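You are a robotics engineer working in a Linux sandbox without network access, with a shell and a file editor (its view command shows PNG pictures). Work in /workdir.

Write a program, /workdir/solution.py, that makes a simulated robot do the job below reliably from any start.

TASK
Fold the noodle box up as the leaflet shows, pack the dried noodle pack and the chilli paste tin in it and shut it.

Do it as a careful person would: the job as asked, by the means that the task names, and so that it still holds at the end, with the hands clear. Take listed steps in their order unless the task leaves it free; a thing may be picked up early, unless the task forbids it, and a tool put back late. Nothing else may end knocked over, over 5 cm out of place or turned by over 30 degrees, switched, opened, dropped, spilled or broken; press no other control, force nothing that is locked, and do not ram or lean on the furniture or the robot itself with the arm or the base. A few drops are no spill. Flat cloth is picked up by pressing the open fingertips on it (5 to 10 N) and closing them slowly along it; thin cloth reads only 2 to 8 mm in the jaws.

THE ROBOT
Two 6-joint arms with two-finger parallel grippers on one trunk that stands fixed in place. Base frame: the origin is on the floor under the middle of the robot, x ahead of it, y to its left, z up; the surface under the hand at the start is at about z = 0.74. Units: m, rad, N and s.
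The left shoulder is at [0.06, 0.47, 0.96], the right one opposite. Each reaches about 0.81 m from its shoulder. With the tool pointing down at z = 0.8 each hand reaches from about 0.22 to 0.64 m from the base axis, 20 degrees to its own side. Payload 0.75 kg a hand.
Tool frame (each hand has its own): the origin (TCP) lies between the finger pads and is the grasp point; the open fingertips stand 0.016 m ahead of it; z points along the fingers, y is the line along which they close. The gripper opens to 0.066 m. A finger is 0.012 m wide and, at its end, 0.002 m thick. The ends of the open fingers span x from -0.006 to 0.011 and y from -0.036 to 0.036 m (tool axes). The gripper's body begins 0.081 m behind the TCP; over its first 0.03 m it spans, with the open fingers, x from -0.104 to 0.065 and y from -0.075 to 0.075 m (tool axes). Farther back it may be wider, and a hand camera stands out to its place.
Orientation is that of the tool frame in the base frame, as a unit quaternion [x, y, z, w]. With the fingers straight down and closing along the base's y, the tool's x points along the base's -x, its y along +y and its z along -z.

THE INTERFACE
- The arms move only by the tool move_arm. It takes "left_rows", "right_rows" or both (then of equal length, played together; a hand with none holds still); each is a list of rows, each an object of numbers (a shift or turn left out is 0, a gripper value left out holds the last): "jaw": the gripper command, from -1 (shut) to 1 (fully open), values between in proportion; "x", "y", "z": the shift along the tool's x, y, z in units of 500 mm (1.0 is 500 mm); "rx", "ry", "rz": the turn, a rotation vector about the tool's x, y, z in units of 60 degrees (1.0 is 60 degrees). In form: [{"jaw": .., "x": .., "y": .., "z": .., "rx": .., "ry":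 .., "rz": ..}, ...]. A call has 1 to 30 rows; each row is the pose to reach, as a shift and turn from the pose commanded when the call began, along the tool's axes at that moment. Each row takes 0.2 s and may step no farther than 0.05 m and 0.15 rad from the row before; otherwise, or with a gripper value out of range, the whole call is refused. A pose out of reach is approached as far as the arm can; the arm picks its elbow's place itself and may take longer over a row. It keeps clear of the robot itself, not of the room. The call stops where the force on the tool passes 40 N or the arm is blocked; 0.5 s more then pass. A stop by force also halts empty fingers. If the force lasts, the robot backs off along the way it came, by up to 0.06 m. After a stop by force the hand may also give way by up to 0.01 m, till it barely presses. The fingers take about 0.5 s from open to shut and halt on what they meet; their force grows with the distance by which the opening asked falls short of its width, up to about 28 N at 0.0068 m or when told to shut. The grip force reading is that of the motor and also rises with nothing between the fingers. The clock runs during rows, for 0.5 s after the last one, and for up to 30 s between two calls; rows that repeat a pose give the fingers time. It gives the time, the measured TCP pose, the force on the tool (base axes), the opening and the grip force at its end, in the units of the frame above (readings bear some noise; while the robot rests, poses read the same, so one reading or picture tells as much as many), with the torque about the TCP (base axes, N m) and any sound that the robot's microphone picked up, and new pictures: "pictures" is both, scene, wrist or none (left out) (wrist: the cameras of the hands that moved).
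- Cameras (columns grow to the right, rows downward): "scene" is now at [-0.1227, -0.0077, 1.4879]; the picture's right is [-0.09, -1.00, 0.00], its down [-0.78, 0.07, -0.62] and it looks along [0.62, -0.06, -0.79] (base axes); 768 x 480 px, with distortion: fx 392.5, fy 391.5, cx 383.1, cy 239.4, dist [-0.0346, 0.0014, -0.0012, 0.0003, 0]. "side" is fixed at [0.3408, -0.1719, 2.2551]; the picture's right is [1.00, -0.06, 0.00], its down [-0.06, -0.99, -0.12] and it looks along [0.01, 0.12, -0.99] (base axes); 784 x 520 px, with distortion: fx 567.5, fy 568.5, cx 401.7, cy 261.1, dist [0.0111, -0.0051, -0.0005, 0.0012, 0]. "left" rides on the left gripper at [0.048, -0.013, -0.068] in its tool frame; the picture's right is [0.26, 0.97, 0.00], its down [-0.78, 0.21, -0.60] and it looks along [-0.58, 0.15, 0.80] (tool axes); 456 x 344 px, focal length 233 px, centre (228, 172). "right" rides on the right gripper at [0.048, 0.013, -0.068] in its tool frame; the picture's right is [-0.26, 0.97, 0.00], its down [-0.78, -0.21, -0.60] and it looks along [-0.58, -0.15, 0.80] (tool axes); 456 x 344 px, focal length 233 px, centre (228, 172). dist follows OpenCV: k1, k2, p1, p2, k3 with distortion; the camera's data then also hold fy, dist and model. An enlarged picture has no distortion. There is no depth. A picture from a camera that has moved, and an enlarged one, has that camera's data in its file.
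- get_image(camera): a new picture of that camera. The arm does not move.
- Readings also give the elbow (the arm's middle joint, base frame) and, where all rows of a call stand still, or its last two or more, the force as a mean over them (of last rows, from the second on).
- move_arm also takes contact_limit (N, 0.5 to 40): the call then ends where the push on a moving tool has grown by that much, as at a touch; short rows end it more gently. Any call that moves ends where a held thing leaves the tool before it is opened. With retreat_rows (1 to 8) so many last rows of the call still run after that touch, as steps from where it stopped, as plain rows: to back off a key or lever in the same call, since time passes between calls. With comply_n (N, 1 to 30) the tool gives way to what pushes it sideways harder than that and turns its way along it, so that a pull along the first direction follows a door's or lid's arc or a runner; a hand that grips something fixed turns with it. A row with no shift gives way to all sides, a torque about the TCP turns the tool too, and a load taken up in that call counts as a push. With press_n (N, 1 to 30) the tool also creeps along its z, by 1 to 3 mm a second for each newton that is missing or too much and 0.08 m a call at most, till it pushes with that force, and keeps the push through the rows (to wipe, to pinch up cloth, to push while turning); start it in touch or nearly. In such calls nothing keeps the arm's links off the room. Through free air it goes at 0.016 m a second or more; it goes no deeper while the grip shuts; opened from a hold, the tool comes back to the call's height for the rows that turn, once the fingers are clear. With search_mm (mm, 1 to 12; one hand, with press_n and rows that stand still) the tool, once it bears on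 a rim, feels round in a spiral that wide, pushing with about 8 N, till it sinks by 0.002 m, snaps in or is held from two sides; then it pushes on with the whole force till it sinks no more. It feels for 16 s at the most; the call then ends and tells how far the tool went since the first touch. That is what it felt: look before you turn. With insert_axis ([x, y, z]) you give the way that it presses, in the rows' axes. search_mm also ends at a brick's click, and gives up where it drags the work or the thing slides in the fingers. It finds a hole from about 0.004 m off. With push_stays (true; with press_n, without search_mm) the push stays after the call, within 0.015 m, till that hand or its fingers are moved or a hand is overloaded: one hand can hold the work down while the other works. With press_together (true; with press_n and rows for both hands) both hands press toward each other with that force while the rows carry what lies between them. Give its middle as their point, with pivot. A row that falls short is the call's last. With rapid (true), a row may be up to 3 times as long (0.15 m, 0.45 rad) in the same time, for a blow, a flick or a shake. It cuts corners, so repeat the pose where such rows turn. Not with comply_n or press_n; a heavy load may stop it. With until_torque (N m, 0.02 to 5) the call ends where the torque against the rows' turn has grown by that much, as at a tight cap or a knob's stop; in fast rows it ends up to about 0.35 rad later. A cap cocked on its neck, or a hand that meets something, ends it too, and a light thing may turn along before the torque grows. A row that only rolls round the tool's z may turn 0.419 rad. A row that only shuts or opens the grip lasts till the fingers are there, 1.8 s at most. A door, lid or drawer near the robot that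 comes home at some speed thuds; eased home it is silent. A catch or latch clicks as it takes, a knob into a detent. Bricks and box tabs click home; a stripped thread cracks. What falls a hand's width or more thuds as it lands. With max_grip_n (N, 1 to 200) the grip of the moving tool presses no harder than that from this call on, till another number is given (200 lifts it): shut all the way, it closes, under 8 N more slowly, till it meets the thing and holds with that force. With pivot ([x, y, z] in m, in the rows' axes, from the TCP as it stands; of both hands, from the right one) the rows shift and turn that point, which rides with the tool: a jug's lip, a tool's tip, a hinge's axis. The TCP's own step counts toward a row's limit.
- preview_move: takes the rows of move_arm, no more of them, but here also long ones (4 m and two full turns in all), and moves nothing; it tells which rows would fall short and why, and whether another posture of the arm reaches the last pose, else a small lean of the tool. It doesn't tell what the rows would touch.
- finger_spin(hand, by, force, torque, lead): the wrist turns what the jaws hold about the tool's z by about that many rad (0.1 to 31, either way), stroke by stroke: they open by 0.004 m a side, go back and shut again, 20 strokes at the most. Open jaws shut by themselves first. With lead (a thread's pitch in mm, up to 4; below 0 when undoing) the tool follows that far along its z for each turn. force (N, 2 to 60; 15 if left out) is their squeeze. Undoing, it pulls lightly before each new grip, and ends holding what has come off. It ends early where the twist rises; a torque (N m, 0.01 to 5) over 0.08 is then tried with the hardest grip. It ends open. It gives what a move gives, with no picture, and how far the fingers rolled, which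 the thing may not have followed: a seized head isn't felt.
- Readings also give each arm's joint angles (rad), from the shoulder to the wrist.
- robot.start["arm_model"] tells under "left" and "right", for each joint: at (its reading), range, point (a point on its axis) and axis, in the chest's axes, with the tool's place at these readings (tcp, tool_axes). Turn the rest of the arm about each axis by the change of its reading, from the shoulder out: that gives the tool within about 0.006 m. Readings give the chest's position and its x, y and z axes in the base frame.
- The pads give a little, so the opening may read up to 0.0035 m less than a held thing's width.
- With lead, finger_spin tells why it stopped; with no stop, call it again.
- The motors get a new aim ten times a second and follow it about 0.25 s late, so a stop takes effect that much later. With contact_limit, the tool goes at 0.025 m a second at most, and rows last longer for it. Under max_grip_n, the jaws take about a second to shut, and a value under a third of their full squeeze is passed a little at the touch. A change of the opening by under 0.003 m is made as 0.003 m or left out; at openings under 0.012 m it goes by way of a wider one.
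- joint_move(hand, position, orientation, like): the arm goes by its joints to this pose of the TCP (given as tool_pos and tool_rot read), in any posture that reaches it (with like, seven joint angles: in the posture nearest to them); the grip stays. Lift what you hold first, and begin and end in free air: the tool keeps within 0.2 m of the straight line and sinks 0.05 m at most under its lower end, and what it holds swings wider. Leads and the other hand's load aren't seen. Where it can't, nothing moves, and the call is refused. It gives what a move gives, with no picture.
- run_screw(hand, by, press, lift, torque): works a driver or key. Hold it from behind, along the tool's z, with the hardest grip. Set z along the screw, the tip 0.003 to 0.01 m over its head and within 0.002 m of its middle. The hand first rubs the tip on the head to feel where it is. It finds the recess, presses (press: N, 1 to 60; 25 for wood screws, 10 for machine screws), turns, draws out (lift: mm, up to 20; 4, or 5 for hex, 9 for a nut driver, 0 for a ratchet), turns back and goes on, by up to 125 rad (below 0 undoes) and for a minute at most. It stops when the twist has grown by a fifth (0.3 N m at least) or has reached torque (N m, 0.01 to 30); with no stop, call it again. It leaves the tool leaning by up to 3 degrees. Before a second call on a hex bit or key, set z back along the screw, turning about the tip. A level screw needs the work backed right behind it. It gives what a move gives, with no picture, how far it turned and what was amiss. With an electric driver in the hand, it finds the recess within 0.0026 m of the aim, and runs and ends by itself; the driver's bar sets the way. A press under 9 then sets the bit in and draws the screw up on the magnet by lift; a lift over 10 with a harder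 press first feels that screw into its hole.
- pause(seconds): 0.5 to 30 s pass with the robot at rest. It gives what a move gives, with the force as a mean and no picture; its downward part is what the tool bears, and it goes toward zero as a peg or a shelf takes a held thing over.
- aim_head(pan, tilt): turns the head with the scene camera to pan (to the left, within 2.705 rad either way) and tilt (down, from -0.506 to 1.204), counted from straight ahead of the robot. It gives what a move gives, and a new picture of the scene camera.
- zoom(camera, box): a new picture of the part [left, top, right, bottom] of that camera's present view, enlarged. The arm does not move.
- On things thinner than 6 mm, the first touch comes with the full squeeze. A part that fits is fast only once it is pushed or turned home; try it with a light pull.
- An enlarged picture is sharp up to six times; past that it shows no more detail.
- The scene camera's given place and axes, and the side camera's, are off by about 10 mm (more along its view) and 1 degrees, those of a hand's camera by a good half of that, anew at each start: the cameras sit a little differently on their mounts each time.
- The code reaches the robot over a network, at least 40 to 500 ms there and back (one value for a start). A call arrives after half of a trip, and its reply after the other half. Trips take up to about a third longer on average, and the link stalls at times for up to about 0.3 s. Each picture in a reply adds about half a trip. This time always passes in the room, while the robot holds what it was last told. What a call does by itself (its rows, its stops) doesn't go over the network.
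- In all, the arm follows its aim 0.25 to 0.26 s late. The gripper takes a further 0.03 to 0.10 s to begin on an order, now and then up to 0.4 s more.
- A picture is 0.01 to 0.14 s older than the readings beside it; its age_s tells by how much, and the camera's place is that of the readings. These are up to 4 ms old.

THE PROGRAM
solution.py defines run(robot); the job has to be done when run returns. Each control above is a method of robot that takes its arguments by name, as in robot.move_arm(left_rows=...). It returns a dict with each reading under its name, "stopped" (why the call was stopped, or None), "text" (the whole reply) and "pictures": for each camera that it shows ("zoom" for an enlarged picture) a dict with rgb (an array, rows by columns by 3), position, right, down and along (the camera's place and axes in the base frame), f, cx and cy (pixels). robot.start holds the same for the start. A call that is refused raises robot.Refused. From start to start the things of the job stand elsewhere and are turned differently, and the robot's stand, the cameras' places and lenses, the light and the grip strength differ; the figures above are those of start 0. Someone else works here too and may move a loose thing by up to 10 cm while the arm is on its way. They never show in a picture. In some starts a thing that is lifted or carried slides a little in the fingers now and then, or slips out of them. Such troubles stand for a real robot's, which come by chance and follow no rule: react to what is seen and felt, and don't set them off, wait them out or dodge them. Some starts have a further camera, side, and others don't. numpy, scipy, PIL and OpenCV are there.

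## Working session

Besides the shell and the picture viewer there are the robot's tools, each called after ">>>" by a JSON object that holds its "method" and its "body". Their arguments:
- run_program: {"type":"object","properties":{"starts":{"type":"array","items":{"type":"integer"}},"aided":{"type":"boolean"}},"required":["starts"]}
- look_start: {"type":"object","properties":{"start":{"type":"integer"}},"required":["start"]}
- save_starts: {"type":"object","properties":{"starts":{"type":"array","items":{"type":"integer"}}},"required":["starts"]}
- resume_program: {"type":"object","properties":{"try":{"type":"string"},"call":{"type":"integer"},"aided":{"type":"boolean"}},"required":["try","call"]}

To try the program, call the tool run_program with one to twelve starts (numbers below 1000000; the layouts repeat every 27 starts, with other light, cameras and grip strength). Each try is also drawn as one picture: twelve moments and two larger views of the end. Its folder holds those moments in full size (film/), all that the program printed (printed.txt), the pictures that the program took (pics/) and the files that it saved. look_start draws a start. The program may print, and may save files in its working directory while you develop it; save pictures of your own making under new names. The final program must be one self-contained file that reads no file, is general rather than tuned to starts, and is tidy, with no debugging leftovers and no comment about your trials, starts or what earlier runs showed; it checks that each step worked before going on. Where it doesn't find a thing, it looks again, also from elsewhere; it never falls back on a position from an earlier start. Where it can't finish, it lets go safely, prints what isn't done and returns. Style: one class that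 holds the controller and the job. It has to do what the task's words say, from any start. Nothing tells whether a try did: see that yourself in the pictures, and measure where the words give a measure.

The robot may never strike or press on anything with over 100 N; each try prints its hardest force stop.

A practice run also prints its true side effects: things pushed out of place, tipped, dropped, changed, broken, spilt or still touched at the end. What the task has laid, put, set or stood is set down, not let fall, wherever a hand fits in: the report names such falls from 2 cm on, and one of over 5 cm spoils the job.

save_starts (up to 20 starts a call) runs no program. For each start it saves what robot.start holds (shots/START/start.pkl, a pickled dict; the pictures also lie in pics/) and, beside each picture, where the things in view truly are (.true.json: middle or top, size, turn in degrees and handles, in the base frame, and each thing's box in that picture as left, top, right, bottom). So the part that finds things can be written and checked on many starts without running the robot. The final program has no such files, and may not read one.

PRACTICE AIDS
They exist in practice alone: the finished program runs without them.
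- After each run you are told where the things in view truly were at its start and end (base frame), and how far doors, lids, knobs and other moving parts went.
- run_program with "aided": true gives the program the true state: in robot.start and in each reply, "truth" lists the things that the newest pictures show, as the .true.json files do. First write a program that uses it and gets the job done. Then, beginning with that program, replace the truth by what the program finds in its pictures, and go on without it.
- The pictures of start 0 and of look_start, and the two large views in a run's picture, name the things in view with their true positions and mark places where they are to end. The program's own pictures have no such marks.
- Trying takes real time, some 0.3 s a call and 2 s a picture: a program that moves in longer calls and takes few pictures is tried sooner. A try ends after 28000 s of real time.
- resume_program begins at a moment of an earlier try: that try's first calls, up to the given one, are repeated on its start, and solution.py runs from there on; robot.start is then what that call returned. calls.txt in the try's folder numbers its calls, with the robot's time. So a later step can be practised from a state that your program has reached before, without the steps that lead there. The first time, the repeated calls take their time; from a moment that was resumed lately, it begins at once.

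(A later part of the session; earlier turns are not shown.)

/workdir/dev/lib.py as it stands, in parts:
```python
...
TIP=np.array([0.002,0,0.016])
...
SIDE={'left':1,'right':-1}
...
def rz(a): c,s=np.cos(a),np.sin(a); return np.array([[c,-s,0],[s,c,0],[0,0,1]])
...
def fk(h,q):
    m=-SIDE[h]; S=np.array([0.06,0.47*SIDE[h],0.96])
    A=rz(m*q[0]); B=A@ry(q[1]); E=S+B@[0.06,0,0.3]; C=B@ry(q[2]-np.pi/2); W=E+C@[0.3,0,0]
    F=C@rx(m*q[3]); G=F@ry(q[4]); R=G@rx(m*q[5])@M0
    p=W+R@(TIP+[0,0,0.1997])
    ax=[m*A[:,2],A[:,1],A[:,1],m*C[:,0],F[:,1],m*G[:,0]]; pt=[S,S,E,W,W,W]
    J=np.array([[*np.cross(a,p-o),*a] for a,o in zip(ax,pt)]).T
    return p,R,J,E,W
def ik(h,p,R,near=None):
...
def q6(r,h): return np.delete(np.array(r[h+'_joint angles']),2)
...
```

View /workdir/tmp/sheet.jpg

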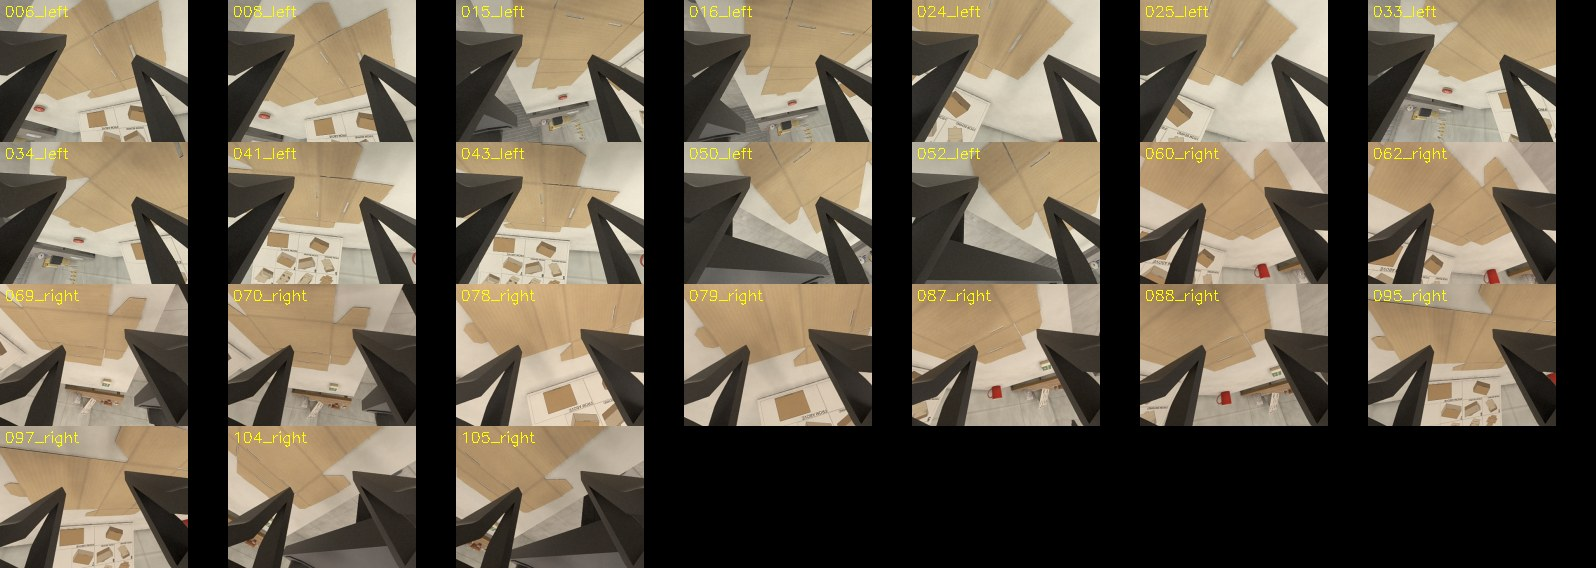

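```bash
cd /workdir; cat > tools/an2.py <<'E'
exec(open('dev/lib.py').read())
for run in ('007_start6','007_start20'):
  L=pickle.load(open(f'runs/{run}/log.pkl','rb'))
  for h in ('left','right'):
    rows=[];k=0
    for w,r,c in L:
        if w=='jm': k=0; continue
        if w!='go' or c[h][0][2]>0.95: continue
        d=np.array(((0,0,1),(0,0,-1),(1,0,0),(-1,0,0),(0,1,0),(0,-1,0))[k]); k+=1
        q=q6(r,h); qc=ik(h,*c[h],q); qp=ik(h,c[h][0]+d*0.025,c[h][1],q)
        p,R,J,E,W=fk(h,q)
        F=np.array(r[h+'_contact_force']); T=np.array(r[h+'_ft_torque'])+np.cross(-R@TIP,F)
        rows.append((q-qc,qc-qp,J.T@np.r_[F,T],J,E,W,p-c[h][0],R))
    print(run,h)
    for j in range(6):
        sel=[x for x in rows if abs(x[1][j])>0.02]
        y=np.array([x[0][j] for x in sel]); sg=np.array([np.sign(x[1][j]) for x in sel]); tau=np.array([x[2][j] for x in sel]); lev=np.array([-x[3][2,j] for x in sel])
        A=np.c_[lev if j in(1,2,3,4) else np.ones_like(sg),sg]; co=np.linalg.lstsq(A,y,rcond=None)[0]; ct=np.linalg.lstsq(A,tau,rcond=None)[0]
        print(j,len(sel),'dq mrad',np.round(co*1000,1),'res',round(np.std(y-A@co)*1000,1),'tau',np.round(ct,2),round(np.std(tau-A@ct),2))
    if run=='007_start6' and h=='left':
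        for x in rows[:12]: print(np.round(x[0]*1000),np.round(x[1]*1000),np.round(x[6]*1000,1))
E
python3 tools/an2.py
```

```text
007_start6 left
0 24 dq mrad [-0.4 -1.4] res 2.3 tau [ 0.05 -0.05] 0.38
1 36 dq mrad [ 41.8 -14.1] res 3.2 tau [ 0.82 -0.53] 0.92
2 31 dq mrad [18.8 -8.2] res 4.2 tau [ 0.43 -2.16] 0.65
3 15 dq mrad [67.  -3.7] res 3.7 tau [-0.08  0.  ] 0.09
4 32 dq mrad [42.1 -4.4] res 2.9 tau [-2.18  0.89] 0.78
5 24 dq mrad [-2.3 -3.8] res 4.4 tau [0.   0.05] 0.03
[ 1.  8. -2.  2.  6. -4.] [  0.  34.  37.  -1. -71.   1.] [-1.   0.5 -3. ]
[-1. 37. 10.  2. -3. -4.] [  0. -39. -30.   1.  69.  -1.] [ -3.1   5.5 -19.9]
[-4. 34.  5.  2.  1. -9.] [ 46. -42.  69. -10. -27.  52.] [ -1.3   5.2 -17.2]
[-2.  6. 19. -3. -6. -4.] [-49.  38. -62.  11.  23. -55.] [-1.7  5.6 -8. ]
[ 1. 11. 12.  2. -3. -4.] [ 33.  60. -97.  -7.  37.  36.] [-2.8  3.3 -8.3]
[ 3. 37. -9. -3.  8.  2.] [-30. -64. 105.   6. -42. -32.] [ -1.6   1.2 -14.7]
[-1.  4.  2.  5. 10. -9.] [  0.  45.  24. -10. -69.  12.] [-1.5  2.6 -3.4]
[-1. 30.  9. -2.  3.  1.] [  0. -50. -17.  13.  67. -15.] [ -3.3   7.  -18. ]
[ -4.  32.  -3.   9.  11. -11.] [ 51. -34.  60. -45. -22.  86.] [ -1.6   4.9 -16. ]
[-4.  7. 11.  2.  1. -7.] [-54.  31. -53.  50.  16. -94.] [-1.1  5.2 -7.1]
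[ -6.   7.   9.   9.   3. -13.] [ 31.  56. -96. -21.  41.  45.] [-0.7  5.1 -6.6]
[ -1.  39. -10.   0.  11.  -2.] [-28. -59. 102.  15. -46. -36.] [ -1.2   3.1 -17.2]
007_start6 right
0 24 dq mrad [ 1.4 -1.2] res 2.5 tau [ 0.02 -0.12] 0.28
1 36 dq mrad [ 40.6 -12. ] res 3.1 tau [ 0.8  -0.61] 0.82
2 33 dq mrad [17.  -8.4] res 3.7 tau [ 0.39 -2.07] 0.57
3 20 dq mrad [-62.1  -3.1] res 5.0 tau [0.54 0.01] 0.08
4 32 dq mrad [46.  -3.8] res 3.1 tau [-1.49  0.81] 0.63
5 26 dq mrad [ 3.6 -2.7] res 6.3 tau [0.   0.04] 0.02
007_start20 left
0 24 dq mrad [ 1.  -2.3] res 1.1 tau [-0.   -0.17] 0.2
1 36 dq mrad [ 39.2 -11.8] res 1.9 tau [ 0.82 -0.58] 0.78
2 33 dq mrad [21.2 -8.1] res 1.7 tau [ 0.1  -1.95] 0.53
3 21 dq mrad [190.4  -3.7] res 4.2 tau [ 0.84 -0.  ] 0.07
4 24 dq mrad [-13.2  -3.9] res 1.8 tau [-1.4   0.63] 0.52
5 32 dq mrad [ 2.7 -3.5] res 4.9 tau [-0.01  0.04] 0.04
007_start20 right
0 22 dq mrad [-0.2 -1.1] res 1.7 tau [ 0.07 -0.12] 0.33
1 35 dq mrad [ 39.6 -15.2] res 4.0 tau [ 0.91 -0.35] 1.09
2 33 dq mrad [22.4 -7.9] res 3.3 tau [ 0.03 -2.47] 0.81
3 11 dq mrad [36.  -3.5] res 2.7 tau [-0.01  0.03] 0.1
4 34 dq mrad [28.8 -4.3] res 3.2 tau [-2.42  1.39] 1.02
5 24 dq mrad [-1.2 -4. ] res 2.6 tau [-0.    0.03] 0.03
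```

```bash
cd /workdir; cat > tools/pnp.py <<'E'
exec(open('dev/lib.py').read())
import json,glob,sys
from scipy.optimize import least_squares
from scipy.ndimage import map_coordinates
half=[(0,-191.7),(33,-191.7),(34,-194),(66,-194),(67,-191.7),(85.5,-191.7),(89,-131.2),(89,-123.3),(91,-123.3),(91,-114),(141.5,-114),(151.5,-94.5),(151.5,-58.8),(153,-58.8),(153,58.8),(151,58.8),(147,94.5),(120.5,94.5),(97.5,58.8),(91,58.8),(91,242.5),(22,242.5),(22,256.5),(14,268.3)]
OUT=np.array(half+[(-x,y) for x,y in half[::-1][:-1]],float)/1000
def samples(poly,ds=0.004):
    P=[];N=[]
    for a,b in zip(poly,np.roll(poly,-1,0)):
        L=np.linalg.norm(b-a)
        if L<0.01: continue
        t=(b-a)/L
        for u in np.arange(0.003,L-0.002,ds): P.append(a+t*u); N.append([t[1],-t[0]])
    return np.array(P),np.array(N)
P0,N0=samples(OUT)
for x0,x1,y0,y1 in ((32,69,-55.7,-51.7),(-69,-32,-55.7,-51.7),(-25,25,-130,-124.7)):
    a,b=samples(np.array([(x0,y0),(x0,y1),(x1,y1),(x1,y0)])/1000); P0=np.r_[P0,a];N0=np.r_[N0,b]
def fit(im,c,bx,yaw,show=None):
    f=cv2.GaussianBlur(im.astype(np.float32),(0,0),0.8); sat=(f[...,2]-f[...,0])/(f.sum(2)+20); dark=f.max(2)<85
    dark=cv2.dilate(dark.astype(np.uint8),np.ones((7,7)))>0
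    Rb=rz(yaw*D); P=np.c_[P0,np.full(len(P0),0.0003)]@Rb.T+bx; N=np.c_[N0,np.zeros(len(P0))]@Rb.T
    C=np.array([c['right'],c['down'],c['along']]).T; o=np.array(c['position'])
    def pr(x,X):
        d=(X-o-x[:3])@(Rot.from_rotvec(x[3:]).as_matrix()@C); return d[:,:2]/np.maximum(d[:,2:],1e-3)*c['f']+[c['cx']-.5,c['cy']-.5]
    x=np.zeros(6); H,W=sat.shape
    for rad in (30,24,18,12,8,5,3,3):
        u=pr(x,P); n=pr(x,P+N*0.001)-u; t=pr(x,P+np.cross(N,[0,0,1])*0.001)-u; t/=np.linalg.norm(t,axis=1)[:,None]+1e-9
        n=np.c_[t[:,1],-t[:,0]]*np.sign(n[:,0]*t[:,1]-n[:,1]*t[:,0])[:,None]
        k=np.arange(-rad,rad+.1,0.5); S=u[:,None]+k[None,:,None]*n[:,None]
        g=-np.gradient(map_coordinates(sat,[S[...,1],S[...,0]],order=1,mode='nearest'),axis=1)
        g[map_coordinates(dark.astype(float),[S[...,1],S[...,0]],order=0,cval=1)>0]=0
        j=g.argmax(1); ok=(g.max(1)>0.006)&(u[:,0]>0)&(u[:,0]<W)&(u[:,1]>0)&(u[:,1]<H); e=u+k[j][:,None]*n
        x=least_squares(lambda x:np.r_[((pr(x,P[ok])-e[ok])*n[ok]).sum(1),x[:3]/0.02,x[3:]/0.1],x,loss='cauchy',f_scale=max(rad/5,0.7)).x
    r=((pr(x,P[ok])-e[ok])*n[ok]).sum(1)
    return x,(np.abs(r)<1).sum(),ok.sum(),C,o
if __name__=='__main__':
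  for run in ('007_start6','007_start20'):
    L=pickle.load(open(f'runs/{run}/log.pkl','rb')); b=[t for t in L[0][1]['truth'] if t['name']=='noodle box'][0]
    for f in sorted(glob.glob(f'runs/{run}/pics/*t.png'))[2:]:
        c=json.load(open(f[:-3]+'json')); x,n,m,C,o=fit(cv2.imread(f),c,np.array(b['centre']),b['yaw'])
        h='left' if 'left' in f else 'right'
        r=min((l[1] for l in L if h+'_tool_pos' in l[1]),key=lambda r:np.linalg.norm(r[h+'_tool_pos']+Rot.from_quat(r[h+'_tool_rot']).apply([0.048,-0.013*SIDE[h],-0.068])-o))
        R=Rot.from_quat(r[h+'_tool_rot']).as_matrix(); tip=r[h+'_tool_pos']+R@TIP
        dt=x[:3]+Rot.from_rotvec(x[3:]).apply(tip-o)-(tip-o)
        print(run[4:],f[-13:-4],f'{n}/{m}','tip err',np.round(dt*1000,1),'rot base',np.round(x[3:]/D,1),'tool',np.round(R.T@x[3:]/D,1),np.round(q6(r,h),1))
E
python3 tools/pnp.py
```

```text
start6 /006_left 254/262 tip err [  4.4 -13.5   4.9] rot base [-0.3 -0.1 -1.8] tool [ 0.4 -0.3  1.8] [ 1.   0.4  1.7 -0.   1.   0.1]
start6 /008_left 248/257 tip err [  4.5 -14.4   4.3] rot base [-0.3 -0.1 -1.7] tool [ 0.4 -0.3  1.7] [ 1.   0.4  1.7 -0.   0.9  0.1]
start6 /015_left 218/225 tip err [ -6.9 -12.6   5.6] rot base [ 0.  -0.6 -1.6] tool [-0.1 -0.4  1.7] [ 1.   0.4  1.8 -0.1  0.5 -0.6]
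start6 /016_left 220/224 tip err [ -6.5 -12.8   4.2] rot base [ 0.1 -0.5 -1.7] tool [ 0.  -0.4  1.8] [ 1.1  0.4  1.8 -0.1  0.5 -0.6]
start6 /024_left 128/130 tip err [12.3 -3.8  4.3] rot base [-1.  -0.4 -2. ] tool [ 1.2 -0.   1.9] [0.8 0.6 1.4 0.  1.  0.9]
start6 /025_left 119/122 tip err [12.4 -3.8  2.6] rot base [-0.9 -0.5 -2.1] tool [ 1.1 -0.2  2. ] [0.9 0.6 1.4 0.  1.  0.9]
start6 /033_left 143/144 tip err [  0.  -12.3   8.4] rot base [-0.3 -0.5 -1.9] tool [ 0.4 -0.5  1.9] [ 1.1  0.6  1.4  0.1  0.7 -0.2]
start6 /034_left 159/171 tip err [ -0.1 -12.3   6.7] rot base [-0.3 -0.4 -1.9] tool [ 0.5 -0.4  1.9] [ 1.1  0.6  1.4  0.1  0.7 -0.2]
start6 /041_left 211/213 tip err [  7.8 -10.    7.9] rot base [-0.2  0.  -1.9] tool [ 1.  -0.1  1.6] [ 1.2  0.5  1.8 -0.5  0.7  1.2]
start6 /043_left 197/209 tip err [  8.2 -10.9   6.2] rot base [-0.2  0.  -1.9] tool [ 0.9 -0.1  1.7] [ 1.2  0.5  1.8 -0.5  0.7  1.2]
start6 /050_left 180/191 tip err [-12.7  -6.5   1.2] rot base [ 0.1 -0.9 -1.5] tool [-0.5  0.2  1.7] [ 1.   0.4  1.8 -0.1  0.6 -1.4]
start6 /052_left 155/163 tip err [-12.8  -6.4  -0.7] rot base [ 0.  -0.8 -1.6] tool [-0.5  0.2  1.7] [ 1.   0.4  1.8 -0.1  0.6 -1.4]
start6 060_right 250/260 tip err [-5.9 -2.9  9.2] rot base [ 3.4  2.2 -2.6] tool [-3.3 -1.5  3.2] [ 0.9  0.2  2.   0.   0.8 -0.1]
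start6 062_right 262/263 tip err [-5.6 -2.8  7.8] rot base [ 3.4  2.1 -2.7] tool [-3.3 -1.5  3.2] [ 0.9  0.2  2.   0.   0.8 -0.1]
start6 069_right 237/243 tip err [-0.2 -8.6  7.1] rot base [ 2.5  1.5 -3. ] tool [-0.  -1.7  3.9] [ 0.9  0.2  2.1  0.   0.4 -0.8]
start6 070_right 223/227 tip err [ 0.4 -8.   6. ] rot base [ 2.6  1.3 -3.1] tool [ 0.1 -1.7  3.8] [ 0.9  0.2  2.1  0.   0.4 -0.8]
start6 078_right 133/133 tip err [-3.8  0.5 10.4] rot base [ 3.6  1.6 -2.5] tool [-3.2  1.6  3.1] [0.7 0.4 1.7 0.  0.9 0.8]
start6 079_right 124/125 tip err [-3.7  0.9  9.2] rot base [ 3.6  1.6 -2.8] tool [-3.3  1.6  3.2] [0.7 0.4 1.7 0.  0.9 0.8]
start6 087_right 171/171 tip err [ 0.1 -6.5  8.7] rot base [ 2.8  1.4 -3.1] tool [-0.8 -2.1  3.8] [ 1.   0.4  1.8  0.2  0.5 -0.4]
start6 088_right 148/149 tip err [ 0.4 -6.   7.7] rot base [ 2.7  1.3 -3.4] tool [-0.8 -2.1  3.9] [ 1.   0.4  1.8  0.2  0.5 -0.4]
start6 095_right 187/189 tip err [-8.2 -7.   5.5] rot base [ 2.3  2.6 -3.1] tool [-1.5  1.7  4.1] [ 1.1  0.2  2.2 -0.6  0.5  1.3]
start6 097_right 186/186 tip err [-8.3 -6.6  4.4] rot base [ 2.2  2.5 -2.9] tool [-1.5  1.6  3.8] [ 1.1  0.3  2.2 -0.6  0.5  1.3]
start6 104_right 200/204 tip err [ 1.3 -7.3  8.9] rot base [ 2.4  1.6 -3.1] tool [ 1.  -1.5  3.8] [ 0.9  0.2  2.1  0.   0.5 -1.7]
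start6 105_right 184/191 tip err [ 1.9 -7.1  8.9] rot base [ 2.2  1.4 -3.3] tool [ 1.  -1.3  3.9] [ 0.9  0.2  2.1  0.   0.5 -1.7]
start20 /006_left 266/275 tip err [-1.9  3.9 -3. ] rot base [-0.4  1.3 -0.8] tool [1.4 0.4 0.6] [ 0.7  0.1  2.1  0.1  0.8 -0.3]
start20 /008_left 254/255 tip err [-1.7  4.2 -3. ] rot base [-0.5  1.3 -0.8] tool [1.5 0.3 0.6] [ 0.7  0.1  2.1  0.1  0.8 -0.3]
start20 /015_left 234/238 tip err [ 2.6  5.1 -3. ] rot base [ 0.2  1.2 -0.7] tool [ 1.4 -0.1  0.3] [ 0.7  0.1  2.2  0.2  0.4 -1.2]
start20 /016_left 235/244 tip err [ 2.5  5.3 -3.4] rot base [ 0.2  1.2 -0.7] tool [ 1.3 -0.2  0.3] [ 0.7  0.2  2.2  0.2  0.4 -1.2]
start20 /024_left 142/149 tip err [-3.9  0.4 -2.6] rot base [-0.9  0.6 -0.8] tool [0.9 0.8 0.6] [0.5 0.3 1.8 0.1 0.9 0.6]
start20 /025_left 126/131 tip err [-4.3 -0.4 -2.8] rot base [-0.5  0.5 -0.7] tool [0.5 0.7 0.6] [0.5 0.3 1.8 0.1 0.9 0.6]
start20 /033_left 174/180 tip err [ 1.1  4.9 -3.3] rot base [-0.3  1.1 -1. ] tool [1.5 0.1 0.5] [ 0.8  0.3  2.   0.3  0.5 -0.7]
start20 /034_left 165/172 tip err [ 0.9  4.8 -3.8] rot base [-0.4  1.1 -1. ] tool [1.4 0.  0.5] [ 0.8  0.3  2.   0.4  0.5 -0.7]
start20 /041_left 204/205 tip err [ 0.   5.1 -4.7] rot base [ 0.1  0.5 -0.4] tool [0.3 0.5 0.3] [ 0.9  0.1  2.3 -0.6  0.4  1.1]
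start20 /043_left 218/218 tip err [ 0.5  5.  -4.9] rot base [ 0.1  0.5 -0.4] tool [0.2 0.5 0.4] [ 0.9  0.2  2.3 -0.7  0.4  1.1]
start20 /050_left 190/200 tip err [ 4.2  3.2 -2.2] rot base [ 0.6  0.9 -0.6] tool [ 1.1 -0.6  0.4] [ 0.7  0.1  2.2  0.2  0.5 -1.9]
start20 /052_left 173/188 tip err [ 4.   3.  -2.6] rot base [ 0.6  1.  -0.6] tool [ 1.  -0.6  0.4] [ 0.7  0.1  2.2  0.2  0.5 -1.9]
start20 061_right 246/251 tip err [ 12.1   1.3 -10.8] rot base [-2.8 -3.1  3. ] tool [ 3.6  0.5 -3.6] [ 1.   0.6  1.3 -0.   1.1  0.1]
start20 062_right 236/244 tip err [ 12.3   1.4 -11.3] rot base [-2.8 -3.   3.1] tool [ 3.6  0.5 -3.7] [ 1.   0.6  1.3 -0.   1.1  0.1]
start20 069_right 195/199 tip err [ 7.7  9.  -8.2] rot base [-2.6 -2.7  3.6] tool [ 1.   1.7 -4.8] [ 1.1  0.6  1.4 -0.1  0.7 -0.6]
start20 071_right 172/191 tip err [ 7.3  8.9 -8.7] rot base [-2.5 -2.7  3.7] tool [ 1.1  1.7 -4.8] [ 1.1  0.6  1.5 -0.1  0.7 -0.6]
start20 078_right 122/127 tip err [ 10.5  -6.8 -10.5] rot base [-3.5 -2.3  2.5] tool [ 3.  -2.2 -3.1] [0.9 0.8 1.  0.  1.2 1. ]
start20 079_right 121/122 tip err [  9.6  -7.1 -11.5] rot base [-3.5 -2.5  2.8] tool [ 3.  -2.5 -3.3] [0.9 0.8 1.  0.  1.2 1. ]
start20 087_right 164/165 tip err [  9.3   6.1 -11.2] rot base [-2.6 -3.4  2.8] tool [ 2.6  1.3 -4.3] [ 1.1  0.9  1.   0.1  0.9 -0.1]
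start20 088_right 147/148 tip err [  9.5   6.3 -11.4] rot base [-2.7 -3.3  3.1] tool [ 2.6  1.4 -4.4] [ 1.1  0.9  1.   0.1  0.9 -0.2]
start20 096_right 168/177 tip err [15.1 -0.8 -4.2] rot base [-2.8 -3.2  3.2] tool [ 2.1 -2.  -4.4] [ 1.2  0.6  1.5 -0.5  0.8  1.1]
start20 097_right 176/187 tip err [15.1 -1.1 -5.1] rot base [-2.8 -3.1  3.4] tool [ 2.1 -2.1 -4.5] [ 1.2  0.7  1.5 -0.5  0.8  1.1]
start20 104_right 171/173 tip err [  2.2   8.3 -10.5] rot base [-2.5 -2.2  3.7] tool [-0.8  1.9 -4.5] [ 1.1  0.6  1.5 -0.1  0.8 -1.4]
start20 105_right 125/127 tip err [  2.    8.1 -10.4] rot base [-2.6 -2.3  3.9] tool [-0.8  2.1 -4.7] [ 1.1  0.6  1.5 -0.1  0.8 -1.4]
```

```bash
cd /workdir; sed -i 's/    return x,(np.abs(r)<1).sum(),ok.sum(),C,o/    fit.obs=(P[ok][np.abs(r)<1.5],e[ok][np.abs(r)<1.5],n[ok][np.abs(r)<1.5])\n    return x,(np.abs(r)<1).sum(),ok.sum(),C,o/' tools/pnp.py; cat > tools/cal.py <<'E'
src=open('tools/pnp.py').read().split("if __name__")[0]; exec(src)
for run in ('007_start6','007_start20'):
  L=pickle.load(open(f'runs/{run}/log.pkl','rb')); b=[t for t in L[0][1]['truth'] if t['name']=='noodle box'][0]
  for h in ('left','right'):
    V=[]
    for i,f in enumerate(sorted(glob.glob(f'runs/{run}/pics/*{h}.png'))[1:]):
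        c=json.load(open(f[:-3]+'json')); x,n,m,C,o=fit(cv2.imread(f),c,np.array(b['centre']),b['yaw'])
        r=min((l[1] for l in L if h+'_tool_pos' in l[1]),key=lambda r:np.linalg.norm(r[h+'_tool_pos']+Rot.from_quat(r[h+'_tool_rot']).apply([0.048,-0.013*SIDE[h],-0.068])-o))
        R=Rot.from_quat(r[h+'_tool_rot']).as_matrix(); tip=r[h+'_tool_pos']+R@TIP
        V.append((ik(h,tip,R,q6(r,h)),R.T@C,R.T@(o-tip),fit.obs,c,1 if i%2==0 else -1,x,C,o))
    Ch=Rot.from_matrix([v[1] for v in V]).mean().as_matrix(); oh=np.mean([v[2] for v in V],0)
    def cam(z,v):
        q=v[0]+z[:6]; J=fk(h,q)[2]; q=q+z[15:21]*(-J[2])+np.array([0,z[21],z[22],0,z[23],0])*v[5]
        p,R=fk(h,q)[:2]; p=p+z[24:27]
        return p+R@(oh+z[6:9]),R@Rot.from_rotvec(z[9:12]).as_matrix()@Ch,p
    for name,sg in (('basic',[0]*6+[0]*3+[0]*3),('backlash',[0]*6+[.01]*3+[0]*3),('flex',[0,.02,.02,.05,.05,0]+[.01]*3+[0]*3),('base',[0,.02,.02,.05,.05,0]+[.01]*3+[.01]*3)):
        S=np.r_[[.05]*6,[.006]*3,[.012]*3,.0005,.0005,.008,sg]
        def res(y):
            z=y*S; out=[y]; c0=np.array(b['centre'])
            for v in V:
                o,C,_=cam(z,v); P,e,n=v[3]; c=v[4]; d=((P-c0)@rz(z[14]).T+c0+[z[12],z[13],0]-o)@C
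                out.append(((d[:,:2]/d[:,2:]*c['f']+[c['cx']-.5,c['cy']-.5]-e)*n).sum(1)/2)
            return np.concatenate(out)
        o=least_squares(res,np.zeros(len(S))); z=o.x*S
        print(run,h,name,'rms px',round(2*np.std(o.fun[len(S):]),2),'q deg',np.round(z[:6]/D,1),'he',np.round(z[6:9]*1000,1),np.round(z[9:12]/D,1),'flex',np.round(z[16:20]*1000),'bl',np.round(z[21:24]*1000,1),np.round(z[24:27]*1000,1))
print(Ch,oh)
E
python3 tools/cal.py
```

```text
007_start6 left basic rms px 2.41 q deg [-0.   0.6 -0.4  0.2 -0.8 -1.7] he [-11.3  -3.6  -4.7] [ 0.2 -0.1  0.2] flex [0. 0. 0. 0.] bl [0. 0. 0.] [0. 0. 0.]
007_start6 left backlash rms px 1.44 q deg [ 0.   0.6 -0.2  0.2 -0.8 -1.7] he [-10.9  -3.2  -5.6] [ 0.2 -0.3  0.2] flex [-0.  0.  0.  0.] bl [-4.7  3.7 -6.4] [0. 0. 0.]
007_start6 left flex rms px 1.43 q deg [ 0.   0.5  0.2  0.2 -0.7 -1.6] he [-10.6  -3.3  -5.4] [ 0.2 -0.3  0.2] flex [  5. -32.  61.  28.] bl [-4.6  3.7 -6.4] [0. 0. 0.]
007_start6 left base rms px 1.4 q deg [ 0.1  1.1  0.3  0.2 -1.5 -1.6] he [-9.8 -3.9  2.1] [ 0.1 -0.5  0.2] flex [ -7.  -5. 115.  76.] bl [-5.1  4.3 -6.6] [ 1.6 -0.8 12.7]
007_start6 right basic rms px 0.62 q deg [-1.3 -1.   1.   4.4 -1.1 -1.3] he [ 4.   0.5 -5.5] [-0.1 -0.2 -0.1] flex [0. 0. 0. 0.] bl [0. 0. 0.] [0. 0. 0.]
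007_start6 right backlash rms px 0.54 q deg [-1.3 -1.   1.1  4.3 -1.1 -1.3] he [ 4.   0.5 -5.5] [-0.1 -0.2 -0.1] flex [ 0. -0. -0. -0.] bl [-2.1  1.5  0.4] [0. 0. 0.]
007_start6 right flex rms px 0.54 q deg [-1.3 -1.2  1.1  4.4 -1.1 -1.3] he [ 4.   0.5 -5.1] [-0.1 -0.2 -0.1] flex [ 3.  7. 38. -1.] bl [-2.1  1.3  0.5] [0. 0. 0.]
007_start6 right base rms px 0.54 q deg [-1.5 -1.   1.   4.4 -1.2 -1.3] he [ 4.1  0.5 -4. ] [-0.1 -0.2 -0.1] flex [ 0. 10. 38.  9.] bl [-2.1  1.4  0.5] [-1.5  0.3  1.6]
007_start20 left basic rms px 0.49 q deg [-0.6  0.1 -0.1  1.   0.6 -1.5] he [3.4 1.1 1.6] [0.7 0.1 0.1] flex [0. 0. 0. 0.] bl [0. 0. 0.] [0. 0. 0.]
007_start20 left backlash rms px 0.48 q deg [-0.6  0.1 -0.   1.   0.6 -1.5] he [3.3 1.1 1.7] [0.7 0.1 0.1] flex [ 0.  0. -0. -0.] bl [-0.4  0.4  0. ] [0. 0. 0.]
007_start20 left flex rms px 0.47 q deg [-0.6  0.2 -0.5  1.   0.6 -1.6] he [3.3 1.1 1.8] [0.7 0.  0.1] flex [ -6.  31.   4. -22.] bl [-0.4  0.3  0.1] [0. 0. 0.]
007_start20 left base rms px 0.46 q deg [-0.3 -0.2 -0.   0.9  0.5 -1.4] he [3.4 1.1 2.9] [ 0.7 -0.   0.1] flex [ -1.  28.  17. -18.] bl [-0.5  0.3  0.1] [ 3.  -0.2  1. ]
007_start20 right basic rms px 0.52 q deg [ 0.6  0.7 -0.7 -3.3  1.2 -1.5] he [-5.4 -4.4  8.9] [ 0.2 -0.4 -0.1] flex [0. 0. 0. 0.] bl [0. 0. 0.] [0. 0. 0.]
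007_start20 right backlash rms px 0.51 q deg [ 0.6  0.7 -0.7 -3.3  1.2 -1.5] he [-5.4 -4.5  8.9] [ 0.2 -0.4 -0.1] flex [ 0. -0. -0. -0.] bl [ 0.2 -0.8  1.1] [0. 0. 0.]
007_start20 right flex rms px 0.5 q deg [ 0.6  1.3 -0.9 -3.2  1.2 -1.5] he [-5.3 -4.6  8.6] [ 0.3 -0.4 -0.1] flex [-13.  -3.  -4.  45.] bl [ 0.2 -0.8  0.9] [0. 0. 0.]
007_start20 right base rms px 0.46 q deg [ 0.8 -0.   0.  -3.4  1.2 -1.3] he [-4.9 -4.5  9.1] [ 0.3 -0.5 -0. ] flex [-1.  8. 35. 21.] bl [ 0.2 -1.2  1.3] [ 3.6  4.1 -2.1]
[[-0.2559 -0.7758 -0.5768]
 [ 0.9667 -0.2058 -0.1521]
 [-0.0007 -0.5965  0.8026]] [ 0.0454  0.0126 -0.0838]
```

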